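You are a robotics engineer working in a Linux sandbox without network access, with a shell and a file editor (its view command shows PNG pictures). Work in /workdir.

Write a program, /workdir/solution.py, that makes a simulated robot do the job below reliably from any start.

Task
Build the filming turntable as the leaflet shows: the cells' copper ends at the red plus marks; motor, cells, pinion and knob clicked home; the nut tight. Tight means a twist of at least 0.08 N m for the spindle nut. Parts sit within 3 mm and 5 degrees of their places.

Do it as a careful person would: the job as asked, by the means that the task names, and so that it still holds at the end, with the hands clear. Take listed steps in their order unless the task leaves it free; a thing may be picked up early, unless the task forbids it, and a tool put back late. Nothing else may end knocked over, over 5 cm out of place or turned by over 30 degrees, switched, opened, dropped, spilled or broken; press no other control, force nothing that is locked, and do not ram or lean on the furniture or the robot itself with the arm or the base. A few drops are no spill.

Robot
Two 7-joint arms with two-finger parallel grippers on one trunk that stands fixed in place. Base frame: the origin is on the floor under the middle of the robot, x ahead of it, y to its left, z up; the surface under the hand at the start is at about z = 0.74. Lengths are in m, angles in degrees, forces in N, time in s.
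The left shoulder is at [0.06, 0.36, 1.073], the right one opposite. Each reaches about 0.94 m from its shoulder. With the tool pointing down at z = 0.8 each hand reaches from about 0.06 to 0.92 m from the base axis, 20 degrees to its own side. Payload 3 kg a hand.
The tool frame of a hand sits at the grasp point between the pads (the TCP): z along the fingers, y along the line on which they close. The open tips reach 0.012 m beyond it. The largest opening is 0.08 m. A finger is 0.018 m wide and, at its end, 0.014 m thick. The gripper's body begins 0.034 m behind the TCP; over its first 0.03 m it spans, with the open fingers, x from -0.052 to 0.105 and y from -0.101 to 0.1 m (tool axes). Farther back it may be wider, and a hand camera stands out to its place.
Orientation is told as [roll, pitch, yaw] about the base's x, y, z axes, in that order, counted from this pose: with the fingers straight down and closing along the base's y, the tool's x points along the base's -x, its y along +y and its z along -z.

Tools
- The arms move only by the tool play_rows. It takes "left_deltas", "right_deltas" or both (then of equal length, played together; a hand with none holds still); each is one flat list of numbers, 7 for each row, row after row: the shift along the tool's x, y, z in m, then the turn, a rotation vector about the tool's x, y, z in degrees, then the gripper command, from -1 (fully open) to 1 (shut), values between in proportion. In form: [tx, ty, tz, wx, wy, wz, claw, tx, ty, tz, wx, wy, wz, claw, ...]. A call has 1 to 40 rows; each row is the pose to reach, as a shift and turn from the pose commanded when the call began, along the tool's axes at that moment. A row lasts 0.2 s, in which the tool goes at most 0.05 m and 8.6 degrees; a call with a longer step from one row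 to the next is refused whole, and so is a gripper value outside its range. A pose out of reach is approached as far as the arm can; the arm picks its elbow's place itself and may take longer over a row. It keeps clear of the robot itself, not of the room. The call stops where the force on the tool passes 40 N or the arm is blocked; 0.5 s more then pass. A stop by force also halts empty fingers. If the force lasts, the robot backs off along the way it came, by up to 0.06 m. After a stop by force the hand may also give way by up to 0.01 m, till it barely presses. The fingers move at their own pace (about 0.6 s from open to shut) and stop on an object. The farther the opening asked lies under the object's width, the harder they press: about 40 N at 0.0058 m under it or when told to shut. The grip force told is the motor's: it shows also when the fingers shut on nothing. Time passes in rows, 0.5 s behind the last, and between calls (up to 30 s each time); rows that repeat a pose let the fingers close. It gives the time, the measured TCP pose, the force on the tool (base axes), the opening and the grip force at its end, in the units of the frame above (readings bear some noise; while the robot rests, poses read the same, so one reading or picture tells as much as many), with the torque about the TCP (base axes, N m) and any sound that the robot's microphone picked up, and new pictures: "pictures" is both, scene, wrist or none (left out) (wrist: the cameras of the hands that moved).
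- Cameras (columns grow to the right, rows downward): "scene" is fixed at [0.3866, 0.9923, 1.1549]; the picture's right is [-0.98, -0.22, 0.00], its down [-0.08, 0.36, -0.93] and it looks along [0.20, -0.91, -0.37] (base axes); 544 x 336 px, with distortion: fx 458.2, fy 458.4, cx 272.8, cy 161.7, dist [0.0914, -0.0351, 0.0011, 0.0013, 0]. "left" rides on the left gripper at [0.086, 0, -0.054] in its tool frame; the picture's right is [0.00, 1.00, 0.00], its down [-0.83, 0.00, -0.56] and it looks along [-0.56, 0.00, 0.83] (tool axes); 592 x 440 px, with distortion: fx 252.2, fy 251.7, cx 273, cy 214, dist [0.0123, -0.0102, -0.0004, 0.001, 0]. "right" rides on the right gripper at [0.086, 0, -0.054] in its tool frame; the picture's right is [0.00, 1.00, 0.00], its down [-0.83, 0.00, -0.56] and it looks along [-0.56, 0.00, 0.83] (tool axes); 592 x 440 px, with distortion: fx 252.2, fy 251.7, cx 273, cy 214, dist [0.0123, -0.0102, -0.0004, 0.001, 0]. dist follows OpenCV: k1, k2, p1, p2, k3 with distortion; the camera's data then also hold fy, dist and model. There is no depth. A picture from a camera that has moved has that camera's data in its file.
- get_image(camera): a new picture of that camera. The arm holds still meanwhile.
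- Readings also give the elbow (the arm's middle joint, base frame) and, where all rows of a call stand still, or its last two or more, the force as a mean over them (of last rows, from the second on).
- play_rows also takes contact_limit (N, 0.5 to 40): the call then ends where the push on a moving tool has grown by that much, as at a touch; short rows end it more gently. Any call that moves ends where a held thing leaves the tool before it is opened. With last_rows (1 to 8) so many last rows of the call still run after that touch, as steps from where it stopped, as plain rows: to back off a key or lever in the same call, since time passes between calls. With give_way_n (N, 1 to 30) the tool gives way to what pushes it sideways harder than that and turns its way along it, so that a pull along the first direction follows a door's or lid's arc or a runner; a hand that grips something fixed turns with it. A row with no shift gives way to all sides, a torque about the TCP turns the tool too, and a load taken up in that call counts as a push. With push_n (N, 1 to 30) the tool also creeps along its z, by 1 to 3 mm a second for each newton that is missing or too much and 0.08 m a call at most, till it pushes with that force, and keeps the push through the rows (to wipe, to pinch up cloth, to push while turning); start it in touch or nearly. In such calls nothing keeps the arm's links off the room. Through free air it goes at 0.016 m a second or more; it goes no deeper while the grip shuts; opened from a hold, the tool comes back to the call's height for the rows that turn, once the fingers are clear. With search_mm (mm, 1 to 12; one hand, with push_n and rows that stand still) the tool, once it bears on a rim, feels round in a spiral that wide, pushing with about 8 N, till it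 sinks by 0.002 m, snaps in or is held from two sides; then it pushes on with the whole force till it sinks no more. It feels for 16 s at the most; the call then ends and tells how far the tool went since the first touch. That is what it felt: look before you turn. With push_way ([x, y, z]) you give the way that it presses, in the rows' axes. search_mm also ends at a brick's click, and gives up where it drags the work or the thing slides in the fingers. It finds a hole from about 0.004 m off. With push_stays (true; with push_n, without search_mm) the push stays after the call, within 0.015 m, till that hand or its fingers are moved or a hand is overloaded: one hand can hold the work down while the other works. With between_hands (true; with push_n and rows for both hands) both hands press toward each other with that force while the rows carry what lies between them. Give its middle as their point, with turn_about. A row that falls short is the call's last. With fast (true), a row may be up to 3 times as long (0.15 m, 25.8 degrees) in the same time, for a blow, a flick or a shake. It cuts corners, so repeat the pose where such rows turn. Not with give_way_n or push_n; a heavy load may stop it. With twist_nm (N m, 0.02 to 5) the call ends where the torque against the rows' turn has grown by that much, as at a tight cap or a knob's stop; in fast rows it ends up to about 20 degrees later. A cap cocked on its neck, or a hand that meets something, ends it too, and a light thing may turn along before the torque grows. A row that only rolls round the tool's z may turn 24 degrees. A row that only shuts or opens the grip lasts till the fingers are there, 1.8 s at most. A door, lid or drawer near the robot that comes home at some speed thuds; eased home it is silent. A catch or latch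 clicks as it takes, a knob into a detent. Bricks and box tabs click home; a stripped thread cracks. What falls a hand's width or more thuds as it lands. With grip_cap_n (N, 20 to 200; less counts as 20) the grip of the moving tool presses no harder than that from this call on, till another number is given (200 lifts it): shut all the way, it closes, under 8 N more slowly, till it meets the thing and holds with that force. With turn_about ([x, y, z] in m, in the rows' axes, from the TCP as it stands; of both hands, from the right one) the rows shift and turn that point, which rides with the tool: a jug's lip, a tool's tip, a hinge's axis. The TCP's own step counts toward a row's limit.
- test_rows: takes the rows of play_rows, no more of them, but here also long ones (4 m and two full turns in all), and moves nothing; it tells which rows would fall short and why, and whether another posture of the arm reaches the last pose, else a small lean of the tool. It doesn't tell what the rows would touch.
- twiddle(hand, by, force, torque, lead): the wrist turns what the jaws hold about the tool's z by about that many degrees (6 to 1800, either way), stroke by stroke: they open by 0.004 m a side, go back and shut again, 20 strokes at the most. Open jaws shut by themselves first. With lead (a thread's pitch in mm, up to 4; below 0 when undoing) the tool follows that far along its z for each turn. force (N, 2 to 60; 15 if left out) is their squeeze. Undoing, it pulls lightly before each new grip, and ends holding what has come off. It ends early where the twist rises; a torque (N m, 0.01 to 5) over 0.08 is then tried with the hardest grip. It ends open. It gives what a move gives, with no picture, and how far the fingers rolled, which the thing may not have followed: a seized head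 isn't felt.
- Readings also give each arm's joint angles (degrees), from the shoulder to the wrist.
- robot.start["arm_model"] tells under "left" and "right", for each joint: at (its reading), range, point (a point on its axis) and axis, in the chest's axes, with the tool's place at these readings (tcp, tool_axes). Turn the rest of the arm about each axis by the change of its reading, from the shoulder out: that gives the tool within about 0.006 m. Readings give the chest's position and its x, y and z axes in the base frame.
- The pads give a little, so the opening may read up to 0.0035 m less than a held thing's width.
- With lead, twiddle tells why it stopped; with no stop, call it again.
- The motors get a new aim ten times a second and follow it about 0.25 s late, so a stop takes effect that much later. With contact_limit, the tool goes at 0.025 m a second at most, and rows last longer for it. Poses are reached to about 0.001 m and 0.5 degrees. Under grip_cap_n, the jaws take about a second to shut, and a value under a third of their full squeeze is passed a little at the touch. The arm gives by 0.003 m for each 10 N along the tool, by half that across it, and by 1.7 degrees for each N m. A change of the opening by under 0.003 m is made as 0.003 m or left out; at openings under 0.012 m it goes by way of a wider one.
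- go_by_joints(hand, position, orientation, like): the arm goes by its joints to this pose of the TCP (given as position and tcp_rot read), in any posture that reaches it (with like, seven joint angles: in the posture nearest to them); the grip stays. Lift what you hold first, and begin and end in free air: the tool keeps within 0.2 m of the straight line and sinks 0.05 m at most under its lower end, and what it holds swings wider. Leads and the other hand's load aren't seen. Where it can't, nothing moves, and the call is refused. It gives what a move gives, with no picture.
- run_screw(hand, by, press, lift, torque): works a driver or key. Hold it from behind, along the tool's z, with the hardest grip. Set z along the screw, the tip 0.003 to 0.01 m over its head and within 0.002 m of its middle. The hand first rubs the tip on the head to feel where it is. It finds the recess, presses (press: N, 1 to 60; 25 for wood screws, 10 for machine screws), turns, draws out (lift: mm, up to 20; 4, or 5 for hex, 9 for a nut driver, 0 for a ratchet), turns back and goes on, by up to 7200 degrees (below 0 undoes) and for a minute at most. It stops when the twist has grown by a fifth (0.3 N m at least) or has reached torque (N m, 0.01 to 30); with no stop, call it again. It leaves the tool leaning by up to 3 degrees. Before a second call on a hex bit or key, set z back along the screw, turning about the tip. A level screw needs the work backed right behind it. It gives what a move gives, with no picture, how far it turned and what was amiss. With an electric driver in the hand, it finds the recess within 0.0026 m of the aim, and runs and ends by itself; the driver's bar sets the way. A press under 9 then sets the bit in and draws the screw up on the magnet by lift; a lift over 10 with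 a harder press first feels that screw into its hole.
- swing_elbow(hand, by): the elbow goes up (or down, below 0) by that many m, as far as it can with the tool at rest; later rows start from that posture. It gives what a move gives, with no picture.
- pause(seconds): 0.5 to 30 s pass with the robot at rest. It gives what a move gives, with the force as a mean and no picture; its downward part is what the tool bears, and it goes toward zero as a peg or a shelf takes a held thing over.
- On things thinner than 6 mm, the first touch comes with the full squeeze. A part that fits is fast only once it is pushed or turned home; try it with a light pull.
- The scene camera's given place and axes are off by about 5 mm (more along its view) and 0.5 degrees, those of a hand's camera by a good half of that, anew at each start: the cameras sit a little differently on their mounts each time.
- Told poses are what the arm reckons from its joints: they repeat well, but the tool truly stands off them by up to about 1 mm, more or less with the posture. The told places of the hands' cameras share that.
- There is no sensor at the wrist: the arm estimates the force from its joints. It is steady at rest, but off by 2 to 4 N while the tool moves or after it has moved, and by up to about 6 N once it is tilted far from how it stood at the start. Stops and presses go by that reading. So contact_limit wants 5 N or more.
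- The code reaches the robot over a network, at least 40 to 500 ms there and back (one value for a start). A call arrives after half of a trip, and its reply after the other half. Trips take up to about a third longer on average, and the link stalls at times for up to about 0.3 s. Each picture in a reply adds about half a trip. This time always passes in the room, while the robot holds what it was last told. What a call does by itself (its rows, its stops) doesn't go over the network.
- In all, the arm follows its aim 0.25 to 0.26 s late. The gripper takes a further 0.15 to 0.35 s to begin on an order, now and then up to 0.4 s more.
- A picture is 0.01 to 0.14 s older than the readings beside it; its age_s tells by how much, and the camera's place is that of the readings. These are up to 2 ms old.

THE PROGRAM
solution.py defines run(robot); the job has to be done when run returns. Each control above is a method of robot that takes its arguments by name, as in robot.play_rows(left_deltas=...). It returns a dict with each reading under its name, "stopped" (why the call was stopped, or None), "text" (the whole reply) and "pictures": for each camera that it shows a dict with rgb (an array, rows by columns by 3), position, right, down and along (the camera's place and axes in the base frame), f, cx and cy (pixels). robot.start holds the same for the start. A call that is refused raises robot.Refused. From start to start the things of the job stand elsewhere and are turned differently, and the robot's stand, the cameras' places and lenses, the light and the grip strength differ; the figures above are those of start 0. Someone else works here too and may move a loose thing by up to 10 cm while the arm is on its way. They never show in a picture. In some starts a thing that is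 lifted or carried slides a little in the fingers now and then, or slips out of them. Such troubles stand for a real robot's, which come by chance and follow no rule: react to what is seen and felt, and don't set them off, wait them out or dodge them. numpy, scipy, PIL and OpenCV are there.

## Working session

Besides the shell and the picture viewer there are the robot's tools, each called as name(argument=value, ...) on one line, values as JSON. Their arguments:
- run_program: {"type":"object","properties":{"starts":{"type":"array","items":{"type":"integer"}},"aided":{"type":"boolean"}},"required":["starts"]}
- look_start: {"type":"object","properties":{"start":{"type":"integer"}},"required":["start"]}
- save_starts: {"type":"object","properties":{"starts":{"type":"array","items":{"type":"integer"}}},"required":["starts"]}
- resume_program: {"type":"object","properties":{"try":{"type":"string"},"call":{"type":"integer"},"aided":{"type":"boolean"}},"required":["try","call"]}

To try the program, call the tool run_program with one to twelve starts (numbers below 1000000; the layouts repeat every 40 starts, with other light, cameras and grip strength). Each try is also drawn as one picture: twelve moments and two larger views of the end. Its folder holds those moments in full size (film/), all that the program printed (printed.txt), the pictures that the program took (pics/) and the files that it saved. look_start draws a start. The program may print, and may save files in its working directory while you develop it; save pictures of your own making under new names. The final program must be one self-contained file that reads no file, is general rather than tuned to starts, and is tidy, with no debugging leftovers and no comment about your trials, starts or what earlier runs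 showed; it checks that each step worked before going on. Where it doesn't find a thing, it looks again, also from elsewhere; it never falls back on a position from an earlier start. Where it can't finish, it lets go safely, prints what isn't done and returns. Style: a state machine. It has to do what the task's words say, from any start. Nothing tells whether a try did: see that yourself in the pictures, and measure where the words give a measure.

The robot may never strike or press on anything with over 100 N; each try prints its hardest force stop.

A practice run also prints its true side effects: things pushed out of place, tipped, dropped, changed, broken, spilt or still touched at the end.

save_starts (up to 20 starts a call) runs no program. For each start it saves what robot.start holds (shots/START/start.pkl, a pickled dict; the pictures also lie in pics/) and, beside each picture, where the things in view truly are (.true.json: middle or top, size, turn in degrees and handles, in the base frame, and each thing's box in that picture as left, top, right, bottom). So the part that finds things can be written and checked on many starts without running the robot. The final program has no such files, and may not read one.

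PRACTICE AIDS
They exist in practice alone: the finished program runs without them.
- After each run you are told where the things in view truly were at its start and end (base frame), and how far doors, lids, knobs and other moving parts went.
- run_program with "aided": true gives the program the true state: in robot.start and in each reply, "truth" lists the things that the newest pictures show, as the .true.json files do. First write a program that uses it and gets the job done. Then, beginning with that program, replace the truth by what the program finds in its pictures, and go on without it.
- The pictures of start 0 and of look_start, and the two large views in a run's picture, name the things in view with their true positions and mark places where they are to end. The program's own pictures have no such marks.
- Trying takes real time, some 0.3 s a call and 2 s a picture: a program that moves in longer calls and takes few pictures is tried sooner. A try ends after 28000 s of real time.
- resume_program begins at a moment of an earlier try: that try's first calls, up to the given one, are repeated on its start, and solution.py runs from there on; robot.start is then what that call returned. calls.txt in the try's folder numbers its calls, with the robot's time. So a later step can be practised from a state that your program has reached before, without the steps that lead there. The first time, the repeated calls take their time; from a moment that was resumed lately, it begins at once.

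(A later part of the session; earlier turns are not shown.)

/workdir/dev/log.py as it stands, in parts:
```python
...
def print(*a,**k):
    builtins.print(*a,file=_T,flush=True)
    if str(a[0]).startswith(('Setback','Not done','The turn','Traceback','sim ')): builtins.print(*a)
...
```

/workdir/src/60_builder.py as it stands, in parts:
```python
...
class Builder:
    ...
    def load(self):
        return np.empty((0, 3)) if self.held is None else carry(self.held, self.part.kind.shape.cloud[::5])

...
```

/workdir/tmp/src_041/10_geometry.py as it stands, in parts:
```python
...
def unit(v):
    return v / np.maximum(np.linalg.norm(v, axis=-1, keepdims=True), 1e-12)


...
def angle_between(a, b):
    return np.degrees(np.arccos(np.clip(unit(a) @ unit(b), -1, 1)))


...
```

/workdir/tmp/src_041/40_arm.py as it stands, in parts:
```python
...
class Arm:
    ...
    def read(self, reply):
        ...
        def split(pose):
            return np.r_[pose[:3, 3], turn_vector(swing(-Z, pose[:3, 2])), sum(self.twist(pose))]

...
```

run_program(starts=[200,201,204,205,207,209,212,213,214,228,231,234], aided=true)

```text
start 200: the program ran to its end; ended at 990 s after 481 calls; force stops 1, the hardest at 40 N; side effects: none; picture: runs/042_start200/film.png
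truly, at the start (base frame, m): small gear middle [0.499, -0.08, 0.746], turned -61.0 degrees; large gear middle [0.775, -0.239, 0.755], turned 156.0 degrees; orange roller middle [0.835, 0.084, 0.756], turned -89.0 degrees; orange roller middle [0.754, 0.226, 0.756], turned -141.0 degrees; orange roller middle [0.798, 0.186, 0.756], turned 147.0 degrees; black platter middle [0.741, 0.424, 0.763], turned -105.0 degrees; display plinth middle [0.804, -0.086, 0.764], turned -52.0 degrees; gear motor middle [0.623, -0.044, 0.761], turned 158.0 degrees; green cell middle [0.522, 0.332, 0.752], turned -176.0 degrees; green cell middle [0.645, 0.26, 0.759], turned -90.0 degrees; brass pinion middle [0.67, -0.055, 0.759], turned -90.0 degrees; speed knob middle [0.618, -0.295, 0.756], turned -96.0 degrees; spindle nut middle [0.685, -0.312, 0.751], turned -20.0 degrees; turntable housing middle [0.657, 0.095, 0.78], turned -90.0 degrees; blue kit board middle [0.705, 0.095, 0.753], turned -90.0 degrees
truly, at the end (base frame, m): black platter middle [0.673, 0.093, 0.794], turned -97.0 degrees; display plinth middle [0.673, 0.094, 0.806], turned -33.0 degrees; speed knob middle [0.565, 0.096, 0.778], turned -98.0 degrees; spindle nut middle [0.673, 0.093, 0.809], turned 117.0 degrees
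The turntable is built.
sim 990 s, cpu 74 s, rss 350 MB, elbow out [154, 312]

start 201: the program ran to its end; ended at 1075 s after 496 calls; force stops 0; side effects: none; picture: runs/042_start201/film.png
truly, at the start (base frame, m): small gear middle [0.544, -0.158, 0.754], turned 116.0 degrees; large gear middle [0.68, -0.13, 0.762], turned -90.0 degrees; orange roller middle [0.715, 0.291, 0.756], turned -104.0 degrees; orange roller middle [0.805, 0.282, 0.756], turned -52.0 degrees; orange roller middle [0.821, 0.054, 0.756], turned -176.0 degrees; black platter middle [0.812, 0.428, 0.76], turned 97.0 degrees; display plinth middle [0.779, -0.115, 0.764], turned 96.0 degrees; gear motor middle [0.608, -0.081, 0.761], turned 136.0 degrees; green cell middle [0.589, 0.228, 0.755], turned 2.0 degrees; green cell middle [0.645, 0.26, 0.759], turned -90.0 degrees; brass pinion middle [0.67, -0.055, 0.759], turned -90.0 degrees; speed knob middle [0.623, -0.281, 0.756], turned -8.0 degrees; spindle nut middle [0.727, -0.235, 0.754], turned 25.0 degrees; turntable housing middle [0.657, 0.095, 0.78], turned -90.0 degrees; blue kit board middle [0.705, 0.095, 0.753], turned -90.0 degrees
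truly, at the end (base frame, m): black platter middle [0.676, 0.091, 0.794], turned 37.0 degrees; display plinth middle [0.676, 0.091, 0.806], turned 115.0 degrees; speed knob middle [0.567, 0.094, 0.778], turned -9.0 degrees; spindle nut middle [0.675, 0.091, 0.809], turned 84.0 degrees
Setback: the cell has moved
Setback: the cell is not where it was
The turntable is built.
sim 1075 s, cpu 93 s, rss 355 MB, elbow out [169, 297]

start 204: the program ran to its end; ended at 1111 s after 456 calls; force stops 0; side effects: none; picture: runs/042_start204/film.png
truly, at the start (base frame, m): small gear middle [0.583, -0.179, 0.754], turned -135.0 degrees; large gear middle [0.687, -0.216, 0.759], turned 38.0 degrees; orange roller middle [0.772, 0.163, 0.756], turned 41.0 degrees; orange roller middle [0.806, 0.055, 0.756], turned 45.0 degrees; orange roller middle [0.68, 0.192, 0.756], turned -69.0 degrees; black platter middle [0.735, 0.383, 0.763], turned -164.0 degrees; display plinth middle [0.821, -0.157, 0.764], turned -19.0 degrees; gear motor middle [0.586, -0.089, 0.761], turned 2.0 degrees; green cell middle [0.512, 0.235, 0.747], turned 35.0 degrees; green cell middle [0.645, 0.21, 0.759], turned -90.0 degrees; brass pinion middle [0.67, -0.105, 0.759], turned -90.0 degrees; speed knob middle [0.543, -0.288, 0.756], turned 165.0 degrees; spindle nut middle [0.725, -0.299, 0.754], turned 70.0 degrees; turntable housing middle [0.657, 0.045, 0.78], turned -90.0 degrees; blue kit board middle [0.705, 0.045, 0.753], turned -90.0 degrees
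truly, at the end (base frame, m): black platter middle [0.672, 0.048, 0.794], turned 95.0 degrees; display plinth middle [0.672, 0.048, 0.806], turned 6.0 degrees; speed knob middle [0.564, 0.049, 0.778], turned 164.0 degrees; spindle nut middle [0.672, 0.048, 0.809], turned 100.0 degrees
Setback: no good grip on the roller
The turntable is built.
sim 1111 s, cpu 74 s, rss 356 MB, elbow out [213, 275]

start 205: the program ran to its end; ended at 1063 s after 495 calls; force stops 1, the hardest at 40 N; side effects: none; picture: runs/042_start205/film.png
truly, at the start (base frame, m): small gear middle [0.476, -0.119, 0.75], turned 140.0 degrees; large gear middle [0.737, -0.23, 0.755], turned -82.0 degrees; orange roller middle [0.721, 0.213, 0.756], turned -145.0 degrees; orange roller middle [0.781, 0.141, 0.756], turned -48.0 degrees; orange roller middle [0.765, 0.085, 0.756], turned -103.0 degrees; black platter middle [0.64, 0.474, 0.759], turned 44.0 degrees; display plinth middle [0.75, -0.077, 0.764], turned 171.0 degrees; gear motor middle [0.544, -0.104, 0.761], turned -167.0 degrees; green cell middle [0.564, 0.281, 0.755], turned -99.0 degrees; green cell middle [0.595, 0.26, 0.759], turned -90.0 degrees; brass pinion middle [0.62, -0.055, 0.759], turned -90.0 degrees; speed knob middle [0.511, -0.258, 0.756], turned 28.0 degrees; spindle nut middle [0.612, -0.113, 0.754], turned -98.0 degrees; turntable housing middle [0.607, 0.095, 0.78], turned -90.0 degrees; blue kit board middle [0.655, 0.095, 0.753], turned -90.0 degrees; turntable leaflet middle [0.925, 0.095, 0.873], turned -90.0 degrees
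truly, at the end (base frame, m): black platter middle [0.623, 0.1, 0.794], turned -6.0 degrees; display plinth middle [0.624, 0.1, 0.806], turned -167.0 degrees; speed knob middle [0.515, 0.097, 0.778], turned 30.0 degrees; spindle nut middle [0.623, 0.1, 0.809], turned -93.0 degrees
The turntable is built.
sim 1063 s, cpu 88 s, rss 348 MB, elbow out [182, 307]

start 207: the program ran to its end; ended at 1196 s after 489 calls; force stops 0; side effects: none; picture: runs/042_start207/film.png
truly, at the start (base frame, m): small gear middle [0.466, -0.254, 0.746], turned 139.0 degrees; large gear middle [0.68, -0.377, 0.755], turned -145.0 degrees; orange roller middle [0.758, 0.04, 0.756], turned -109.0 degrees; orange roller middle [0.764, -0.107, 0.756], turned -89.0 degrees; orange roller middle [0.756, 0.08, 0.756], turned 14.0 degrees; black platter middle [0.665, 0.373, 0.759], turned -166.0 degrees; display plinth middle [0.722, -0.181, 0.764], turned 22.0 degrees; gear motor middle [0.479, 0.149, 0.757], turned -65.0 degrees; green cell middle [0.504, 0.206, 0.755], turned -67.0 degrees; green cell middle [0.603, 0.165, 0.755], turned -179.0 degrees; brass pinion middle [0.62, -0.155, 0.759], turned -90.0 degrees; speed knob middle [0.479, -0.35, 0.752], turned 85.0 degrees; spindle nut middle [0.692, -0.277, 0.754], turned -133.0 degrees; turntable housing middle [0.607, -0.005, 0.78], turned -90.0 degrees; blue kit board middle [0.655, -0.005, 0.753], turned -90.0 degrees
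truly, at the end (base frame, m): black platter middle [0.624, -0.005, 0.794], turned -145.0 degrees; display plinth middle [0.624, -0.005, 0.806], turned 151.0 degrees; speed knob middle [0.516, -0.005, 0.778], turned 83.0 degrees; spindle nut middle [0.624, -0.005, 0.809], turned -111.0 degrees
The turntable is built.
sim 1195 s, cpu 82 s, rss 352 MB, elbow out [272, 229]

start 209: the program ran to its end; ended at 1024 s after 524 calls; force stops 0; side effects: none; picture: runs/042_start209/film.png
truly, at the start (base frame, m): small gear middle [0.532, -0.278, 0.751], turned 52.0 degrees; large gear middle [0.668, -0.432, 0.755], turned 174.0 degrees; orange roller middle [0.838, 0.028, 0.756], turned -44.0 degrees; orange roller middle [0.848, -0.031, 0.756], turned -37.0 degrees; orange roller middle [0.681, 0.064, 0.756], turned -13.0 degrees; black platter middle [0.763, 0.297, 0.762], turned -22.0 degrees; display plinth middle [0.797, -0.209, 0.764], turned -50.0 degrees; gear motor middle [0.607, -0.241, 0.761], turned -59.0 degrees; green cell middle [0.562, 0.172, 0.755], turned 123.0 degrees; green cell middle [0.616, 0.105, 0.755], turned 180.0 degrees; brass pinion middle [0.67, -0.205, 0.759], turned -90.0 degrees; speed knob middle [0.56, -0.348, 0.756], turned -164.0 degrees; spindle nut middle [0.729, -0.401, 0.754], turned -163.0 degrees; turntable housing middle [0.657, -0.055, 0.78], turned -90.0 degrees; blue kit board middle [0.705, -0.055, 0.753], turned -90.0 degrees
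truly, at the end (base frame, m): black platter middle [0.673, -0.055, 0.794], turned -124.0 degrees; display plinth middle [0.673, -0.055, 0.806], turned -69.0 degrees; speed knob middle [0.565, -0.055, 0.778], turned -164.0 degrees
Setback: the cell has moved
Setback: the cell is not where it was
The turntable is built.
sim 1024 s, cpu 96 s, rss 352 MB, elbow out [282, 203]

start 212: the program ran to its end; ended at 1029 s after 507 calls; force stops 0; side effects: none; picture: runs/042_start212/film.png
truly, at the start (base frame, m): small gear middle [0.456, -0.153, 0.746], turned 171.0 degrees; large gear middle [0.655, -0.345, 0.755], turned 66.0 degrees; orange roller middle [0.751, 0.081, 0.756], turned -110.0 degrees; orange roller middle [0.747, -0.036, 0.756], turned -62.0 degrees; orange roller middle [0.718, 0.197, 0.756], turned 25.0 degrees; black platter middle [0.712, 0.429, 0.759], turned -83.0 degrees; display plinth middle [0.709, -0.095, 0.764], turned 84.0 degrees; gear motor middle [0.511, -0.085, 0.761], turned 115.0 degrees; green cell middle [0.514, 0.224, 0.755], turned 103.0 degrees; green cell middle [0.595, 0.21, 0.759], turned -90.0 degrees; brass pinion middle [0.62, -0.105, 0.759], turned -90.0 degrees; speed knob middle [0.475, -0.236, 0.751], turned 96.0 degrees; spindle nut middle [0.704, -0.272, 0.754], turned 12.0 degrees; turntable housing middle [0.607, 0.045, 0.78], turned -90.0 degrees; blue kit board middle [0.655, 0.045, 0.753], turned -90.0 degrees; turntable leaflet middle [0.928, 0.029, 0.873], turned -89.0 degrees
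truly, at the end (base frame, m): black platter middle [0.624, 0.044, 0.794], turned -127.0 degrees; display plinth middle [0.623, 0.043, 0.806], turned 103.0 degrees; speed knob middle [0.516, 0.046, 0.778], turned -4.0 degrees; spindle nut middle [0.624, 0.044, 0.809], turned -1.0 degrees
The turntable is built.
sim 1029 s, cpu 85 s, rss 360 MB, elbow out [196, 296]

start 213: the program ran to its end; ended at 1103 s after 550 calls; force stops 1, the hardest at 40 N; side effects: none; picture: runs/042_start213/film.png
truly, at the start (base frame, m): small gear middle [0.481, -0.114, 0.751], turned 173.0 degrees; large gear middle [0.633, -0.258, 0.755], turned 21.0 degrees; orange roller middle [0.65, 0.26, 0.762], turned -90.0 degrees; orange roller middle [0.743, 0.162, 0.756], turned -122.0 degrees; orange roller middle [0.75, 0.08, 0.756], turned -112.0 degrees; black platter middle [0.715, 0.457, 0.761], turned -12.0 degrees; display plinth middle [0.765, -0.091, 0.764], turned 153.0 degrees; gear motor middle [0.416, -0.178, 0.753], turned -93.0 degrees; green cell middle [0.496, 0.225, 0.755], turned 60.0 degrees; green cell middle [0.595, 0.26, 0.759], turned -90.0 degrees; brass pinion middle [0.62, -0.055, 0.759], turned -90.0 degrees; speed knob middle [0.56, -0.176, 0.756], turned 176.0 degrees; spindle nut middle [0.729, -0.215, 0.754], turned -158.0 degrees; turntable housing middle [0.607, 0.095, 0.78], turned -90.0 degrees; blue kit board middle [0.655, 0.095, 0.753], turned -90.0 degrees
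truly, at the end (base frame, m): black platter middle [0.628, 0.091, 0.794], turned -34.0 degrees; display plinth middle [0.628, 0.091, 0.806], turned 173.0 degrees; speed knob middle [0.52, 0.093, 0.778], turned 175.0 degrees; spindle nut middle [0.628, 0.091, 0.809], turned -15.0 degrees
Setback: the right hand did not get there: stopped in row 11 (right hand): the arm was blocked (forearm on something outside); the commanded pose is now the measured one
Setback: the roller is not where it was
The turntable is built.
sim 1103 s, cpu 111 s, rss 362 MB, elbow out [176, 305]

start 214: the program ran to its end; ended at 1173 s after 494 calls; force stops 0; side effects: none; picture: runs/042_start214/film.png
truly, at the start (base frame, m): small gear middle [0.481, -0.186, 0.751], turned -5.0 degrees; large gear middle [0.619, -0.33, 0.755], turned 81.0 degrees; orange roller middle [0.793, -0.11, 0.756], turned 74.0 degrees; orange roller middle [0.752, 0.116, 0.756], turned 25.0 degrees; orange roller middle [0.794, -0.003, 0.756], turned -98.0 degrees; black platter middle [0.739, 0.36, 0.761], turned 37.0 degrees; display plinth middle [0.779, -0.196, 0.764], turned -86.0 degrees; gear motor middle [0.476, -0.266, 0.757], turned 79.0 degrees; green cell middle [0.534, 0.228, 0.755], turned -141.0 degrees; green cell middle [0.595, 0.16, 0.759], turned -90.0 degrees; brass pinion middle [0.62, -0.155, 0.759], turned -90.0 degrees; speed knob middle [0.522, -0.351, 0.756], turned -111.0 degrees; spindle nut middle [0.712, -0.292, 0.754], turned 11.0 degrees; turntable housing middle [0.607, -0.005, 0.78], turned -90.0 degrees; blue kit board middle [0.655, -0.005, 0.753], turned -90.0 degrees; turntable leaflet middle [0.929, -0.004, 0.873], turned -91.0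 degrees
truly, at the end (base frame, m): black platter middle [0.624, -0.005, 0.794], turned 95.0 degrees; display plinth middle [0.625, -0.005, 0.806], turned 45.0 degrees; speed knob middle [0.516, -0.005, 0.778], turned -111.0 degrees; spindle nut middle [0.624, -0.005, 0.809], turned 95.0 degrees
Setback: the nut is not tight
The turntable is built.
sim 1173 s, cpu 79 s, rss 347 MB, elbow out [258, 229]

start 228: the program ran to its end; ended at 1057 s after 506 calls; force stops 0; side effects: none; picture: runs/042_start228/film.png
truly, at the start (base frame, m): small gear middle [0.521, -0.159, 0.746], turned 62.0 degrees; large gear middle [0.774, -0.248, 0.755], turned -65.0 degrees; orange roller middle [0.735, 0.175, 0.756], turned 107.0 degrees; orange roller middle [0.794, 0.098, 0.756], turned -53.0 degrees; orange roller middle [0.767, 0.246, 0.756], turned -108.0 degrees; black platter middle [0.742, 0.428, 0.759], turned -117.0 degrees; display plinth middle [0.814, 0.022, 0.764], turned -72.0 degrees; gear motor middle [0.527, -0.084, 0.757], turned -1.0 degrees; green cell middle [0.512, 0.244, 0.747], turned 141.0 degrees; green cell middle [0.639, 0.246, 0.755], turned 40.0 degrees; brass pinion middle [0.67, -0.105, 0.759], turned -90.0 degrees; speed knob middle [0.542, -0.258, 0.756], turned -14.0 degrees; spindle nut middle [0.729, -0.178, 0.754], turned 67.0 degrees; turntable housing middle [0.657, 0.045, 0.78], turned -90.0 degrees; blue kit board middle [0.705, 0.045, 0.753], turned -90.0 degrees
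truly, at the end (base frame, m): black platter middle [0.671, 0.041, 0.794], turned -91.0 degrees; display plinth middle [0.671, 0.041, 0.806], turned -14.0 degrees; speed knob middle [0.563, 0.046, 0.778], turned -16.0 degrees
Setback: the roller is not where it was
The turntable is built.
sim 1057 s, cpu 84 s, rss 355 MB, elbow out [228, 261]

start 231: the program ran to its end; ended at 1051 s after 478 calls; force stops 0; side effects: none; picture: runs/042_start231/film.png
truly, at the start (base frame, m): small gear middle [0.544, -0.085, 0.754], turned -31.0 degrees; large gear middle [0.68, -0.13, 0.762], turned -90.0 degrees; orange roller middle [0.8, 0.164, 0.756], turned 106.0 degrees; orange roller middle [0.849, 0.273, 0.756], turned 11.0 degrees; orange roller middle [0.734, 0.307, 0.756], turned 44.0 degrees; black platter middle [0.735, 0.474, 0.759], turned 40.0 degrees; display plinth middle [0.759, -0.051, 0.764], turned 72.0 degrees; gear motor middle [0.553, -0.159, 0.761], turned 37.0 degrees; green cell middle [0.557, 0.337, 0.755], turned -92.0 degrees; green cell middle [0.645, 0.26, 0.759], turned -90.0 degrees; brass pinion middle [0.67, -0.055, 0.759], turned -90.0 degrees; speed knob middle [0.52, -0.276, 0.751], turned 95.0 degrees; spindle nut middle [0.807, -0.204, 0.754], turned 157.0 degrees; turntable housing middle [0.657, 0.095, 0.78], turned -90.0 degrees; blue kit board middle [0.705, 0.095, 0.753], turned -90.0 degrees
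truly, at the end (base frame, m): black platter middle [0.674, 0.095, 0.794], turned 30.0 degrees; display plinth middle [0.674, 0.096, 0.806], turned 83.0 degrees; speed knob middle [0.566, 0.096, 0.778], turned 38.0 degrees; spindle nut middle [0.674, 0.095, 0.809], turned -159.0 degrees
The turntable is built.
sim 1051 s, cpu 76 s, rss 353 MB, elbow out [175, 298]

start 234: the program ran to its end; ended at 1070 s after 533 calls; force stops 0; side effects: none; picture: runs/042_start234/film.png
truly, at the start (base frame, m): small gear middle [0.544, -0.108, 0.754], turned -1.0 degrees; large gear middle [0.735, -0.294, 0.755], turned 153.0 degrees; orange roller middle [0.81, 0.186, 0.756], turned -127.0 degrees; orange roller middle [0.721, 0.214, 0.756], turned -179.0 degrees; orange roller middle [0.847, 0.077, 0.756], turned 74.0 degrees; black platter middle [0.725, 0.475, 0.759], turned 73.0 degrees; display plinth middle [0.811, -0.094, 0.764], turned -168.0 degrees; gear motor middle [0.57, -0.062, 0.761], turned 169.0 degrees; green cell middle [0.558, 0.311, 0.755], turned -117.0 degrees; green cell middle [0.645, 0.26, 0.759], turned -90.0 degrees; brass pinion middle [0.67, -0.055, 0.759], turned -90.0 degrees; speed knob middle [0.524, -0.222, 0.751], turned 88.0 degrees; spindle nut middle [0.822, -0.197, 0.754], turned 18.0 degrees; turntable housing middle [0.657, 0.095, 0.78], turned -90.0 degrees; blue kit board middle [0.705, 0.095, 0.753], turned -90.0 degrees
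truly, at the end (base frame, m): black platter middle [0.673, 0.093, 0.794], turned 83.0 degrees; display plinth middle [0.674, 0.093, 0.806], turned -149.0 degrees; speed knob middle [0.565, 0.095, 0.778], turned 180.0 degrees; spindle nut middle [0.673, 0.094, 0.809], turned 155.0 degrees
Setback: the right hand did not get there: stopped in row 4 (right hand): the held thing left the tool; the commanded pose is now the measured one
The turntable is built.
sim 1070 s, cpu 80 s, rss 352 MB, elbow out [165, 298]
```

```bash
cd /workdir; grep -n -B6 -A8 "MISHAP" runs/042_start213/trace.txt | cut -c1-260; for s in 200 205 213; do echo == $s; grep -n -i -B3 -A3 "passed\|40 N\|overload" runs/042_start$s/trace.txt | cut -c1-240; done; for s in runs/042_start*; do echo $s $(grep -o "snap" $s/trace.txt | wc -l) $(grep -o "pop" $s/trace.txt | wc -l); done
```

```text
67- 353 c195 SET_DOWN small gear 
68- 362 c200 LOCATE small gear [498.5 -84.7 753.5] tilt 177 yaw -40  err [ 0.5  0.3 -0.5] true tilt 180 yaw -20.0
69- 362 c200 PLAN small gear right cost 23.8 lean 28/60 STAGE w 29 in hand [ 1.5  0.  10.6]
70-       {'contact_limit': 6}  F [ 0.7 -0.9  2.5] w 36.8 
71- 385 c207 PICK small gear held [1.6 0.  9.6] pitch 1.0 w 26.2 true [ 1.5  1.4 10.5]
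72-       {}  rise 21.8 F [0.1 4.7 1.8] w 0.0 the arm was blocked (forearm on something outside)
73: 396 c211 SET_DOWN small gear MISHAP at [511.1 -76.6 787.3] elbow [  38.9  -49.8 1175. ]
74-Setback: the right hand did not get there: stopped in row 11 (right hand): the arm was blocked (forearm on something outside); the commanded pose is now the measured one
75- 397 c212 RECOVER small gear 
76- 424 c232 SURVEY small gear H [627.   91.2 748. ] yaw -1.8 board [654.5  94.5] pla[716 455] pli[765 -91] lar[ 633 -258] sma[520 -75] rol[743 161] rol[750  79] rol[671  91] nut[ 729 -215] kno[ 560 -175]
77-        errors pla 3 pli 1 lar 0 sma 1 rol 1 rol 2 rol 82 nut 0 kno 1
78- 434 c237 LOCATE small gear [521.5 -75.1 761.1] tilt 90 yaw -20  err [ 0.5 -0.1  0.1] true tilt 90 yaw 70.0
79- 434 c237 PLAN small gear left cost 13.1 lean 20/30 STAGE w 29 in hand [-2.8  0.   4. ]
80-       {'contact_limit': 6}  F [ 0.9  0.8 -0.1] w 36.8 
81- 448 c243 PICK small gear held [-2.8  0.   4.9] pitch 0.8 w 26.2 true [-1.9 -0.6  4.9]
== 200
45-       {'contact_limit': 6}  rise 1.1 F [-1.2 -0.7  3.9] w 16.0 
46- 266 c143 INSERT pinion 
47-       {'push_n': 8}  rise 1.1 F [-1.6 -1.5  7.4] w 16.0 
48:       {'push_n': 24}  rise -1.2 F [-3.6 -2.5 13.1] w 16.0 the force on the tool passed its limit at 40 N (the readings are from after the stop)
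49-       {'push_n': 4}  rise -1.3 F [-1.3 -1.4  3.9] w 16.0 
50- 275 c148 PRESS pinion 
51-       {'contact_limit': 6}  F [-0.1 -0.1  1.1] w 9.8 touch
== 205
58-       {'contact_limit': 6}  rise 1.5 F [ 1.6  0.6 -2.8] w 16.0 touch
59- 347 c182 INSERT pinion 
60-       {'push_n': 8}  rise 0.8 F [ 0.1 -0.   7.1] w 15.8 
61:       {'push_n': 24}  rise -3.2 F [ 0.3  0.7 10.3] w 15.8 the force on the tool passed its limit at 40 N (the readings are from after the stop)
62-       {'push_n': 4}  rise -3.3 F [0.5 0.2 3.7] w 15.8 
63- 356 c187 PRESS pinion 
64-       {'contact_limit': 6}  F [-2.   0.6 -0.1] w 9.8 touch
== 213
51-       {'push_n': 8}  rise 1.2 F [-0.6  0.5  4.9] w 16.0 
52- 287 c162 INSERT pinion 
53-       {'push_n': 8}  rise 1.2 F [-0.3  0.7  7.7] w 16.0 
54:       {'push_n': 24}  rise -0.7 F [-2.5 -0.8 13.5] w 16.0 the force on the tool passed its limit at 40 N (the readings are from after the stop)
55-       {'push_n': 4}  rise -0.7 F [-1.5  0.1  3.6] w 16.0 
56- 296 c167 PRESS pinion 
57-       {'contact_limit': 6}  F [-0.5  1.9  1.1] w 9.9 touch
runs/042_start200 5 0
runs/042_start201 5 0
runs/042_start204 5 0
runs/042_start205 6 1
runs/042_start207 5 0
runs/042_start209 5 0
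runs/042_start212 5 0
runs/042_start213 5 0
runs/042_start214 5 0
runs/042_start228 5 0
runs/042_start231 5 0
runs/042_start234 5 0
```

```bash
cd /workdir && sed -n 55,100p runs/042_start213/trace.txt | cut -c1-240; echo; grep -n -B8 -A8 "pop" runs/042_start205/trace.txt | cut -c1-200; echo; grep -n -B14 -A14 "not tight" runs/042_start214/trace.txt | cut -c1-200; echo;  grep -n -B4 -A8 "Setback" runs/042_start204/trace.txt | cut -c1-200
```

```text
       {'push_n': 4}  rise -0.7 F [-1.5  0.1  3.6] w 16.0 
 296 c167 PRESS pinion 
       {'contact_limit': 6}  F [-0.5  1.9  1.1] w 9.9 touch
       {'push_n': 24}  F [-4.  -0.1 20.5] w 9.9  heard: snap
       {'push_n': 4}  F [1.1 2.7 6.3] w 9.9 
 307 c172 THUMB pinion 
 311 c176 CHECK pinion  H [626.6  91.8 748.1] yaw -0.5 q 0.40 true [627.   91.7] -1.0 | off [0.2 0.1 0.3] ang 0.5 q 0.42 true off [-0.1 -0.8  0.5] tilt 0
 319 c181 LOCATE small gear [ 483.3 -112.1  743. ] tilt 171 yaw 6  err [ 2.3  1.9 -8. ] true tilt 22 yaw 173.0
 319 c181 PLAN small gear right cost 50.1 lean 20/41 PINCH w 29 in hand [ 9.   0.  13.3]
       {'contact_limit': 6}  F [-1.8 -0.5  1.2] w 31.7 
 341 c189 PICK small gear held [ 8.7  0.  12.4] pitch -0.2 w 26.2 true [3.9 0.9 7.1]
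       {'contact_limit': 6}  rise -1.2 F [-0.9  2.4  4.9] w 26.2 
 353 c195 SET_DOWN small gear 
 362 c200 LOCATE small gear [498.5 -84.7 753.5] tilt 177 yaw -40  err [ 0.5  0.3 -0.5] true tilt 180 yaw -20.0
 362 c200 PLAN small gear right cost 23.8 lean 28/60 STAGE w 29 in hand [ 1.5  0.  10.6]
       {'contact_limit': 6}  F [ 0.7 -0.9  2.5] w 36.8 
 385 c207 PICK small gear held [1.6 0.  9.6] pitch 1.0 w 26.2 true [ 1.5  1.4 10.5]
       {}  rise 21.8 F [0.1 4.7 1.8] w 0.0 the arm was blocked (forearm on something outside)
 396 c211 SET_DOWN small gear MISHAP at [511.1 -76.6 787.3] elbow [  38.9  -49.8 1175. ]
Setback: the right hand did not get there: stopped in row 11 (right hand): the arm was blocked (forearm on something outside); the commanded pose is now the measured one
 397 c212 RECOVER small gear 
 424 c232 SURVEY small gear H [627.   91.2 748. ] yaw -1.8 board [654.5  94.5] pla[716 455] pli[765 -91] lar[ 633 -258] sma[520 -75] rol[743 161] rol[750  79] rol[671  91] nut[ 729 -215] kno[ 560 -175]
        errors pla 3 pli 1 lar 0 sma 1 rol 1 rol 2 rol 82 nut 0 kno 1
 434 c237 LOCATE small gear [521.5 -75.1 761.1] tilt 90 yaw -20  err [ 0.5 -0.1  0.1] true tilt 90 yaw 70.0
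 434 c237 PLAN small gear left cost 13.1 lean 20/30 STAGE w 29 in hand [-2.8  0.   4. ]
       {'contact_limit': 6}  F [ 0.9  0.8 -0.1] w 36.8 
 448 c243 PICK small gear held [-2.8  0.   4.9] pitch 0.8 w 26.2 true [-1.9 -0.6  4.9]
       {'contact_limit': 6}  rise -0.6 F [0.4 0.8 0.1] w 26.2 touch
 458 c248 SET_DOWN small gear 
 465 c253 LOCATE small gear [516.4 -79.4 753.8] tilt 0 yaw 0  err [ 0.4 -0.4 -0.2] true tilt 0 yaw 70.0
 465 c253 PLAN small gear left cost 3.0 lean 0/0 seat w 13 in hand [ 0.   0.  12.8]
       {'contact_limit': 6}  F [ 0.6 -0.9  1. ] w 20.8 
 476 c261 PICK small gear held [-0.1  0.  12.5] pitch -0.2 w 11.8 true [ 0.2 -0.5 12.5]
 486 c268 ALIGN small gear held [-0.1  0.  12.5] pitch -0.2 w 11.8 true [ 0.5 -0.1 12.6] H [627.6  90.8 748.1] yaw -0.7 q 0.35 true [627.   91.7] -1.0 REL [-1.  -0.8 -0. ] tilt 0
       {'contact_limit': 6}  rise 10.8 F [-0.3 -0.4 -0.4] w 11.8 touch
       {'push_n': 8}  rise -0.1 F [-0.3  0.7  3. ] w 11.8 
 491 c270 INSERT small gear 
 491 c270 PRESS small gear 
 498 c276 CHECK small gear  H [627.4  90.8 747.9] yaw -0.8 q 0.37 true [627.   91.7] -1.0 | off [ 0.  -0.   0.3] ang 0.2 q 0.40 true off [-1.1  1.   0.1] tilt 0
 512 c284 LOCATE large gear [ 633.2 -257.7  755. ] tilt 0 yaw 0  err [0.2 0.3 0. ] true tilt 0 yaw 20.0
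 512 c284 PLAN large gear right cost 2.6 lean 0/0 seat w 23 in hand [ 0.  0. 12.]
       {'contact_limit': 6}  F [0.3 1.4 0.9] w 31.0 
 523 c290 PICK large gear held [-0.1  0.  11.7] pitch 0.0 w 21.8 true [ 0.1 -0.4 11.7]
 533 c296 ALIGN large gear held [-0.1  0.  11.7] pitch 0.0 w 21.8 true [ 0.4 -0.6 11.8] H [626.5  92.  747.8] yaw -0.4 q 0.40 true [627.   91.7] -1.0 REL [-1.1  0.4 -0.3] tilt 0
       {'contact_limit': 6}  rise 0.3 F [-0.8  0.3  4.3] w 21.8 
 540 c297 INSERT large gear 

133- 712 c379 PLAN knob right cost 0.4 lean 0/0 seat w 22 in hand [0. 0. 7.]
134-       {'contact_limit': 6}  F [-1.1  0.9 -0.1] w 29.4 
135- 723 c385 PICK knob held [0.5 0.  6.5] pitch -0.4 w 21.3 true [-0.2  0.2  6.9]
136- 734 c391 ALIGN knob held [0.5 0.  6.5] pitch -0.4 w 21.3 true [-0.1  0.6  7. ] H [622.4  99.9 748.1] yaw 1.7 q 0.30 true [622.  100.3] 1.0 REL [ 0.9  1.  -0.4] tilt 1
137-       {'contact_limit': 6}  rise 2.3 F [-1.1 -1.1 -1.7] w 21.3 touch
138- 736 c392 INSERT knob 
139-       {'push_n': 8}  rise 2.0 F [-2.6 -2.2  7.4] w 21.3 
140-       {'push_n': 24}  rise -2.1 F [-2.5 -3.  20.3] w 21.4  heard: snap
141:       {'push_n': 4}  rise -1.8 F [2.3 1.6 5.8] w 21.4  heard: pop
142-       {}  F [ 0.4 -0.5 -1.6] w 27.4  heard: snap
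143- 747 c397 PRESS knob 
144- 750 c401 CHECK knob  H [622.2 100.2 748.4] yaw 1.7 q 0.33 true [622.  100.3] 1.0 | off [0.5 0.2 0.2] ang 3.2 q 0.51 true off [ 0.7  1.  -0.4] tilt 0
145- 763 c408 LOCATE platter [640.6 474.6 759.6] tilt 7 yaw 97  err [ 0.6 -0.4  0.6] true tilt 7 yaw 44.0
146- 770 c411 PLAN platter left cost 1.5 lean 7/0 seat w 34 in hand [0.  0.  9.5]
147-       {'contact_limit': 6}  F [-0.4  0.2  1.7] w 41.9 
148- 782 c417 PICK platter held [0.9 0.  9.3] pitch 0.1 w 33.0 true [ 1.4 -2.4 10.1]
149- 792 c423 ALIGN platter held [0.9 0.  9.3] pitch 0.1 w 33.0 true [ 1.  -0.   9.6] H [624.4  98.9 748.1] yaw 0.9 q 0.39 true [622.  100.3] 1.0 REL [-0.8 -2.6 -0.2] tilt 0

144- 879 c423 PICK nut held [-0.   0.   6.7] pitch 0.1 w 25.2 true [0.  0.1 7.5]
145- 891 c429 ALIGN nut held [-0.   0.   6.7] pitch 0.1 w 25.2 true [-0.6 -0.4  6.9] H [623.1  -5.9 748.2] yaw -0.5 q 0.51 true [624.  -6.] 0.0 REL [ 0.4 -0.7 -0.1] tilt 0
146-       {'contact_limit': 6}  rise 7.8 F [ 0.4 -2.9  1.3] w 24.8 touch
147- 893 c430 INSERT nut 
148-       {'by': 900.0}  rise 4.8 F [ 1.4 -2.7  1.6] w 39.4  fingers rolled: 900.0
149-       {'contact_limit': 6}  rise 4.7 F [ 1.4 -2.7  1.6] w 39.4 
150-       {'by': 900.0}  rise 2.2 F [ 2.6 -1.8 -1.1] w 38.4  fingers rolled: 900.0
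151-       {'contact_limit': 6}  rise 2.2 F [ 2.6 -1.8 -1. ] w 38.4 
152-       {'by': 900.0}  rise 0.2 F [ 1.2 -1.7  0.2] w 38.1 the twist at the wrist rose to the torque asked for fingers rolled: 302.0
153-       {'contact_limit': 6}  rise 0.1 F [ 1.2 -1.8  0.2] w 38.1 
154-1049 c436 SCREW nut 
155-       {'push_n': 8}  rise 0.1 F [ 0.  -2.8  7.3] w 25.2 
156-       {'push_n': 8, 'twist_nm': 0.16}  rise -0.5 F [-1.6 -0.7  7.9] w 25.2 
157-1059 c439 TIGHTEN nut 
158:Setback: the nut is not tight
159-1068 c445 CHECK nut  H [623.3  -5.5 748.3] yaw 0.7 q 0.52 true [624.  -6.] 0.0 | off [ 1.  -0.4 -0.5] ang 1.4 q 0.71 true off [ 0.4 -0.3 -0.1] tilt 0
160-1075 c449 LOCATE nut [624.5  -5.8 808.8] tilt 0 yaw 0  err [ 0.5  0.2 -0.2] true tilt 0 yaw 88.0
161-1075 c449 PLAN nut right cost 1.7 lean 0/0 seat w 26 in hand [0.  0.  7.5]
162-       {'contact_limit': 6}  F [ 0.7 -2.8  2.8] w 34.0 
163-1088 c455 PICK nut held [-0.   0.   7.1] pitch -0.0 w 25.2 true [ 0.3 -0.5  7.4]
164-       {'by': 900.0}  rise 1.6 F [-0.2 -1.2  1.5] w 39.4 the twist at the wrist rose to the torque asked for fingers rolled: 1.0
165-       {'contact_limit': 6}  rise 1.6 F [-0.3 -1.2  1.5] w 39.4 
166-1101 c457 SCREW nut 
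167-       {'push_n': 8}  rise 1.6 F [-1.1 -2.   7.5] w 25.2 
168-       {'push_n': 8, 'twist_nm': 0.1}  rise 1.5 F [ 0.3 -1.2  1.3] w 25.2 the torque grew by the amount asked
169-1107 c460 TIGHTEN nut 
170-1116 c466 CHECK nut  H [623.8  -5.  748.2] yaw 1.8 q 0.53 true [624.  -5.] 0.0 | off [ 0.6 -0.8  0. ] ang 0.7 q 0.70 true off [ 0.5 -0.3 -0. ] tilt 0
171-1123 c470 LOCATE plinth [ 779.2 -195.9  764. ] tilt 0 yaw 0  err [0.2 0.1 0. ] true tilt 0 yaw -86.0
172-1123 c470 PLAN plinth right cost 1.7 lean 0/0 seat w 56 in hand [ 0.  0. 14.]

69- 434 c211 CHECK large gear  H [674.8  45.3 748.2] yaw 0.3 q 0.40 true [675.  46.] 0.0 | off [-0.3  0.2 -1. ] ang 2.3 q 0.49 true off [ 1.2  0.6 -0.2] tilt 0
70- 458 c221 LOCATE roller [807.7  55.6 755.5] tilt 90 yaw -135  err [ 0.7  0.6 -0.5] true tilt 0 yaw 45.0
71- 458 c221 PLAN roller left cost 9.1 lean 20/20 STAGE w 21 in hand [0. 0. 8.]
72-       {'contact_limit': 6}  F [ 0.1 -2.5 -1.1] w 29.2 
73:Setback: no good grip on the roller
74- 476 c229 PICK roller 
75- 483 c233 LOCATE roller [774.3 163.7 756.6] tilt 90 yaw -140  err [1.3 0.7 0.6] true tilt 0 yaw 41.0
76- 483 c233 PLAN roller left cost 3.3 lean 0/0 seat w 16 in hand [0. 0. 5.]
77-       {'contact_limit': 6}  F [ 0.2  0.2 -1.2] w 24.1 
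78- 495 c239 PICK roller held [0.2 0.  5.1] pitch -0.2 w 14.6 true [-0.8  0.1  5.5]
79- 507 c245 ALIGN roller held [0.2 0.  5.1] pitch -0.2 w 14.6 true [-1.5 -0.3  5.1] H [676.7  46.4 747.9] yaw 0.3 q 0.40 true [675.  46.] 0.0 REL [ 1.3 -1.1 -0.1] tilt 2
80-       {'contact_limit': 6}  rise 12.2 F [ 0.1 -1.2 -0.4] w 14.6 touch
81-       {'push_n': 8}  rise 12.1 F [-0.9 -0.9  7.4] w 14.6 
```

View /workdir/runs/042_start213/film.png

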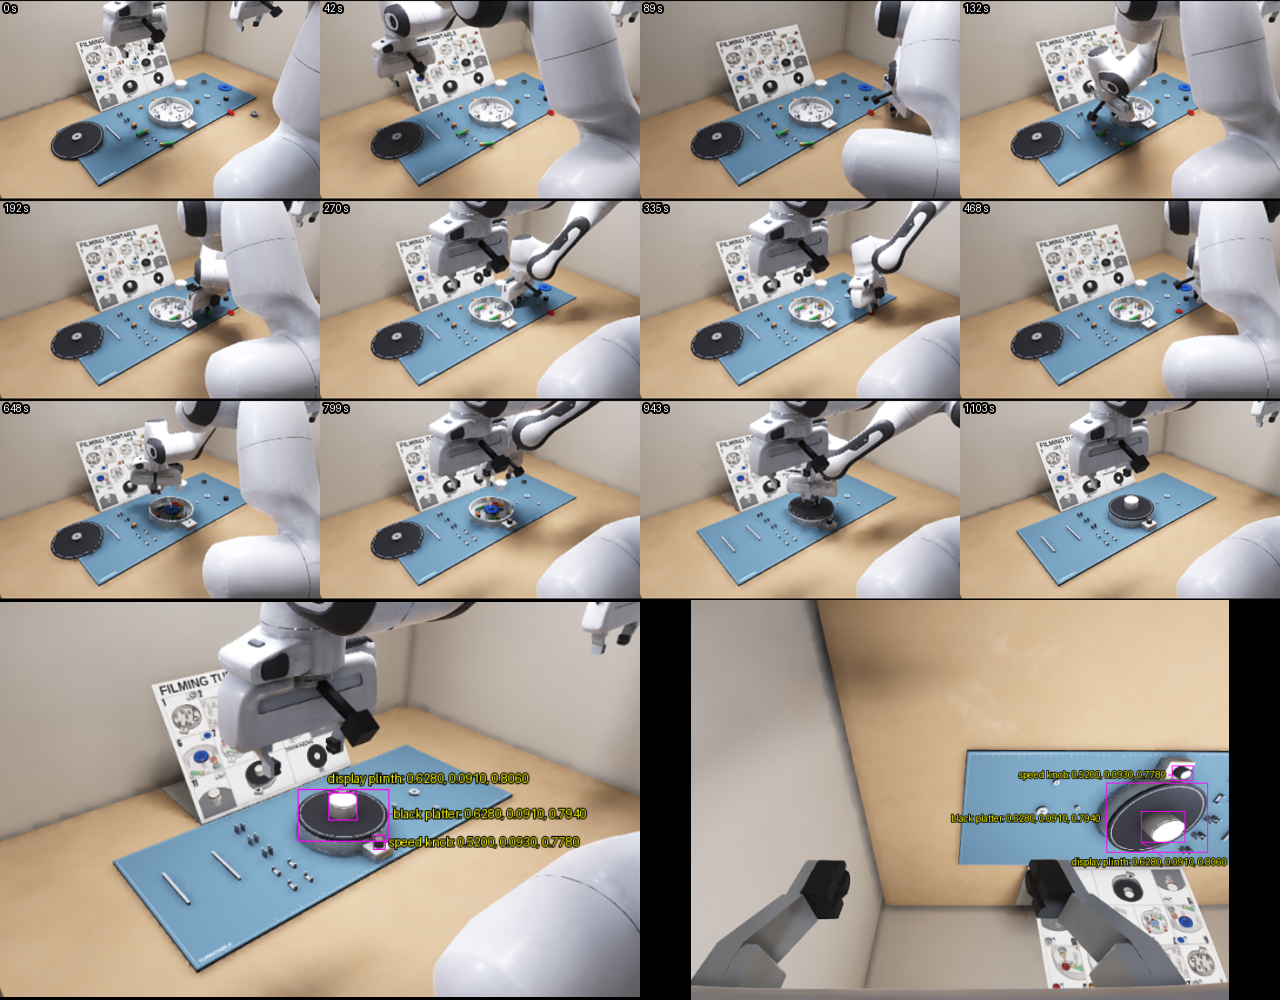

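```bash
cd /workdir && cat dev/ld.py dev/vis.py; python3 - <<'E'
import pickle,numpy as np
np.set_printoptions(precision=2,suppress=True,linewidth=200)
L=pickle.load(open('runs/042_start213/log.pkl','rb'))
for c in L['calls']:
    if 370<c[3]<400: print(c[0],c[1],round(c[3],1),c[4][:3,3],'z',c[4][:3,2],'x',c[4][:3,0],np.array(c[5]),c[6],c[7],(c[8] or '')[:30],c[11])
E
```

```text
exec(open('/workdir/dev/vis.py').read())
class Run:
    def __init__(s,d):
        s.name=d.rstrip('/').split('/')[-1]; D=pickle.load(open(d+'/log.pkl','rb')); s.v=D['views']; s.board=D['board']; s.L={}
        for k,(e,w) in D['lens'].items(): s.L[k]=Lens(); s.L[k].error,s.L[k].white=e,w
    def view(s,x):
        p=dict(x['picture']); p['rgb']=cv2.imdecode(p['png'],1); return View(p,s.L[x['side']],x['tool'],x['opening'])
    def steps(s,*states):
        for _,g in itertools.groupby(s.v,key=lambda x:x['step']):
            g=list(g)
            if g[0]['state'] in states: yield g
    def scene(s,x):
        sc=Scene(s.board,x['housing'],[np.array([60,360,1073.]),np.array([60,-360,1073.])])
        for n,seat in x['built']:
            p=Part(KIND[n],None); sc.loose.append(p); sc.build(p,min((q for q in sc.seats if q.kind.name==n),key=lambda q:np.linalg.norm(q.pose-seat)))
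        return sc
def true(x,name,near):
    c=[t for t in x['truth'] or [] if t['name'].endswith(name)]
    if not c: return None,None
    t=min(c,key=lambda t:np.linalg.norm(1000*np.array(t['centre'])-near)); return 1000*np.array(t['centre']),t
def true_housing(x):
    c,t=true(x,'housing',0)
    return None if c is None else level_frame(c[0],c[1],748,t['yaw']+90)@frame(X*18)
import sys,glob,pickle,time; sys.path.insert(0,'/workdir/dev')
exec(''.join(open(f).read() for f in sorted(glob.glob('/workdir/src/*.py'))))
from util import grid
np.set_printoptions(precision=2,suppress=True,linewidth=200)
RUNS=sorted(glob.glob('/workdir/runs/*/data.pkl'))
KIND={k.name:k for k in LEAFLET_ORDER}; SH={n:k.shape for n,k in KIND.items()}
def loadrun(f,cal=False):
    d=pickle.load(open(f,'rb')); L={'left':Lens(),'right':Lens()}
    if cal:
        for s,(e,w) in pickle.load(open(f.replace('data.pkl','cal.pkl'),'rb'))['lens'].items(): L[s].error,L[s].white=e,w
    for x in d: x['view']=View(x['picture'],L[x['side']],x['tool'],x['opening']); del x['picture']
    return d,L
def truth(d,name):
    for x in d:
        for t in x['truth']:
            if name in t['name']: return np.array(t['centre'])*1000,t
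def overlay(view,things,centre=None,half=None,size=300,mask=False):
    if centre is None: c=np.array([view.size[0]/2,view.size[1]/2]); half=view.size[0]/2
    else: c=view.pixels(np.array(centre)); half=half*view.focal[0]/carry(inverse(view.pose),centre)[2]
    k=size/(2*half); h=size if centre is not None else int(size*view.size[1]/view.size[0])
    M=np.array([[-k,0,size/2+k*c[0]],[0,-k,h/2+k*c[1]]])
    img=view.image*(0.6+0.4*view.clear[...,None]) if mask else view.image
    im=cv2.warpAffine(img,M,(size,h),flags=cv2.INTER_CUBIC)
    im=(im*min(2.0,235/max(np.percentile(im,99),1))).clip(0,255).astype(np.uint8)
    for shape,pose in things:
        p,_=shape.edges(carry(inverse(pose),view.eye))
        for q in view.pixels(carry(pose,p))@M[:,:2].T+M[:,2]:
            if abs(q).max()<5000: cv2.circle(im,(int(q[0]*16),int(q[1]*16)),10,(255,255,0),-1,cv2.LINE_AA,4)
    return im
right play_rows 377.7 [486.7 -26.8 808. ] z [-0.05  0.46 -0.89] x [ 0.16 -0.87 -0.46] [   5.1   28.7   31.5  132.4   45.    14.2 -111.3] [ 269.1 -297.8 1316. ] 36.8  PICK
right swing_elbow 378.8 [486.7 -27.  807.9] z [-0.05  0.46 -0.89] x [ 0.16 -0.87 -0.46] [  15.9   26.5   21.2  131.1   55.1   18.1 -118.1] [ 254.  -274.  1321.1] 36.8  PICK
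right play_rows 380.8 [499.  -88.9 782.7] z [-0.05  0.46 -0.88] x [ 0.17 -0.87 -0.46] [   8.3   28.4   21.7  132.8   57.7   18.7 -128.9] [ 271.1 -298.9 1314.9] 36.8  PICK
right play_rows 383.0 [499.6 -88.4 764. ] z [-0.05  0.47 -0.88] x [ 0.16 -0.87 -0.47] [   9.1   31.6   21.   131.1   60.7   17.7 -131.9] [ 284.  -293.9 1301.9] 36.8  PICK
right play_rows 385.3 [499.7 -88.3 764.1] z [-0.05  0.46 -0.88] x [ 0.16 -0.87 -0.46] [   9.7   31.5   20.4  131.    59.7   18.  -130.7] [ 282.9 -293.  1302.1] 26.200000000000003  PICK
right play_rows 386.8 [499.7 -88.4 775.9] z [-0.05  0.46 -0.88] x [ 0.16 -0.87 -0.46] [   9.9   29.4   20.1  131.9   58.7   19.1 -129.1] [ 274.  -294.  1309.9] 26.200000000000003  SET_DOWN
right play_rows 389.7 [505.6 -82.6 800.3] z [ 0.47  0.04 -0.88] x [ 0.59 -0.75  0.28] [  60.9   31.5  -15.1  138.7   49.9  -15.  -133.3] [ 191.9 -167.  1301.1] 26.200000000000003  SET_DOWN
right play_rows 392.5 [511.1 -76.2 787.7] z [ 0.81 -0.29 -0.51] x [ 0.48 -0.18  0.86] [ 119.4   84.8  -55.3  132.5   62.9    3.3 -130. ] [ -37.   -49.  1055.1] 0.0 stopped in row 11 (right hand) SET_DOWN
right swing_elbow 395.6 [511.1 -76.6 787.3] z [ 0.81 -0.29 -0.51] x [ 0.48 -0.18  0.86] [107.7  64.9 -64.7 132.  -65.6   4.6 -26.5] [  38.9  -49.8 1175. ] 0.0  SET_DOWN
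right play_rows 396.8 [510.8 -76.6 816.3] z [ 0.81 -0.29 -0.51] x [ 0.48 -0.18  0.86] [109.   59.8 -67.2 134.3 -66.2   6.3 -30.3] [  38.1  -62.1 1203.9] 0.0  RECOVER
right play_rows 398.3 [511.3 -77.5 930.2] z [ 0.81 -0.29 -0.51] x [ 0.48 -0.18  0.86] [118.8  39.5 -80.3 140.1 -67.1  16.7 -46.4] [  29.2 -135.  1307.9] 0.0  SURVEY
```

```bash
cd /workdir && cat > tmp/elb.py <<'E'
exec(open('/workdir/dev/ld.py').read())
rows=[]
for d in sorted(glob.glob('runs/0[234]*_start*/log.pkl')):
    if d<'runs/028' : continue
    try: C=pickle.load(open(d,'rb'))['calls']
    except Exception as e: continue
    worst=0
    for i,c in enumerate(C):
        if len(c)<12: break
        sg=1 if c[0]=='left' else -1; sh=np.array([60,360*sg,1073.]); T=c[4]; w=T[:3,3]-207*T[:3,2]
        across=sg*(c[6]-sh)@unit(np.cross(Z,w-sh))
        rows.append((d.split('/')[1],c[3],across,c[5][5],angle_between(T[:3,2],-Z),c[1],c[11],c[8],T,sh,c[5]))
print(len(rows))
A=np.array([r[2:5] for r in rows])
for lo,hi in ((-400,-250),(-250,-200),(-200,-150),(-150,-100),(-100,40),(40,100),(100,150),(150,400)):
    m=(A[:,0]>=lo)&(A[:,0]<hi); print(lo,hi,m.sum(),'q6',np.percentile(A[m,1],[0,10,50]) if m.any() else '')
for r in rows:
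    if r[2]<-180 or r[2]>150 or r[7] and 'blocked' in r[7]: print(r[0],round(r[1]),'across %.0f q6 %.0f lean %.0f'%r[2:5],r[5],r[6],(r[7] or '')[25:90],np.array(r[10]))
for lo in range(-30,40,10):
    m=(A[:,1]>=lo)&(A[:,1]<lo+10); print('q6',lo,m.sum(),np.percentile(A[m,0],[0,10,50,90,100]) if m.any() else '')
pickle.dump(rows,open('tmp/elb.pkl','wb'))
E
python3 tmp/elb.py 2>&1 | cut -c1-220 | head -70
```

```text
24490
-400 -250 1 q6 [3.3 3.3 3.3]
-250 -200 11 q6 [-8.2 -8.2 -7.8]
-200 -150 3 q6 [-7.4  -7.06 -5.7 ]
-150 -100 25 q6 [-13.5 -12.5  10.6]
-100 40 20870 q6 [-32.   24.8  42.6]
40 100 3572 q6 [-15.4  24.6  40.3]
100 150 8 q6 [31.4  31.47 48.15]
150 400 0 q6 
034_start105 744 across -219 q6 -8 lean 49 play_rows SET_DOWN  [104.7  63.5 -61.1 140.4 -20.   -8.1 -72.8]
034_start105 984 across -225 q6 -8 lean 50 play_rows SET_DOWN  [105.7  64.3 -59.  141.1  -6.3  -8.1 -83.7]
034_start105 1093 across -225 q6 -8 lean 49 play_rows SET_DOWN  [105.3  63.8 -57.  141.2   2.5  -8.2 -91.6]
034_start105 1201 across -212 q6 -7 lean 49 play_rows SET_DOWN  [103.7  63.6 -65.2 136.5 -50.7  -7.  -45.2]
034_start105 1308 across -186 q6 -7 lean 40 play_rows SET_DOWN  [  96.    52.8  -51.5  140.7    6.9   -7.4 -105.6]
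034_start105 1355 across -224 q6 -8 lean 49 play_rows SET_DOWN  [105.2  63.7 -58.  141.1  -2.9  -8.  -87.3]
034_start105 1556 across -229 q6 -8 lean 49 play_rows SET_DOWN  [ 105.1   64.2  -52.   139.5   30.1   -7.8 -115.7]
034_start105 1601 across -225 q6 -8 lean 50 play_rows SET_DOWN  [105.6  64.1 -59.3 140.9  -8.4  -7.6 -82.2]
034_start105 1650 across -226 q6 -8 lean 49 play_rows SET_DOWN  [105.3  64.2 -57.1 141.1   2.2  -8.2 -91.1]
035_start76 1080 across -204 q6 -7 lean 48 play_rows SET_DOWN  [101.1  62.2 -64.3 135.1 -53.5  -6.7 -44.5]
042_start213 392 across -273 q6 3 lean 59 play_rows SET_DOWN hand): the arm was blocked (forearm on something outside); the co [ 119.4   84.8  -55.3  132.5   62.9    3.3 -130. ]
042_start213 396 across -214 q6 5 lean 59 swing_elbow SET_DOWN  [107.7  64.9 -64.7 132.  -65.6   4.6 -26.5]
042_start213 397 across -206 q6 6 lean 59 play_rows RECOVER  [109.   59.8 -67.2 134.3 -66.2   6.3 -30.3]
q6 -30 9 [-79.34 -79.23 -61.89 -18.61 -17.5 ]
q6 -20 27 [-110.57 -100.03  -70.08   45.31   54.24]
q6 -10 98 [-229.4  -172.28  -44.2    40.46   67.06]
q6 0 216 [-272.73  -67.75    5.57   41.75   58.64]
q6 10 909 [-167.3   -54.72    7.38   44.26   79.86]
q6 20 3192 [-106.74  -41.38   12.85   46.16   98.97]
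q6 30 6154 [-110.54  -39.88   12.98   46.78  107.79]
```

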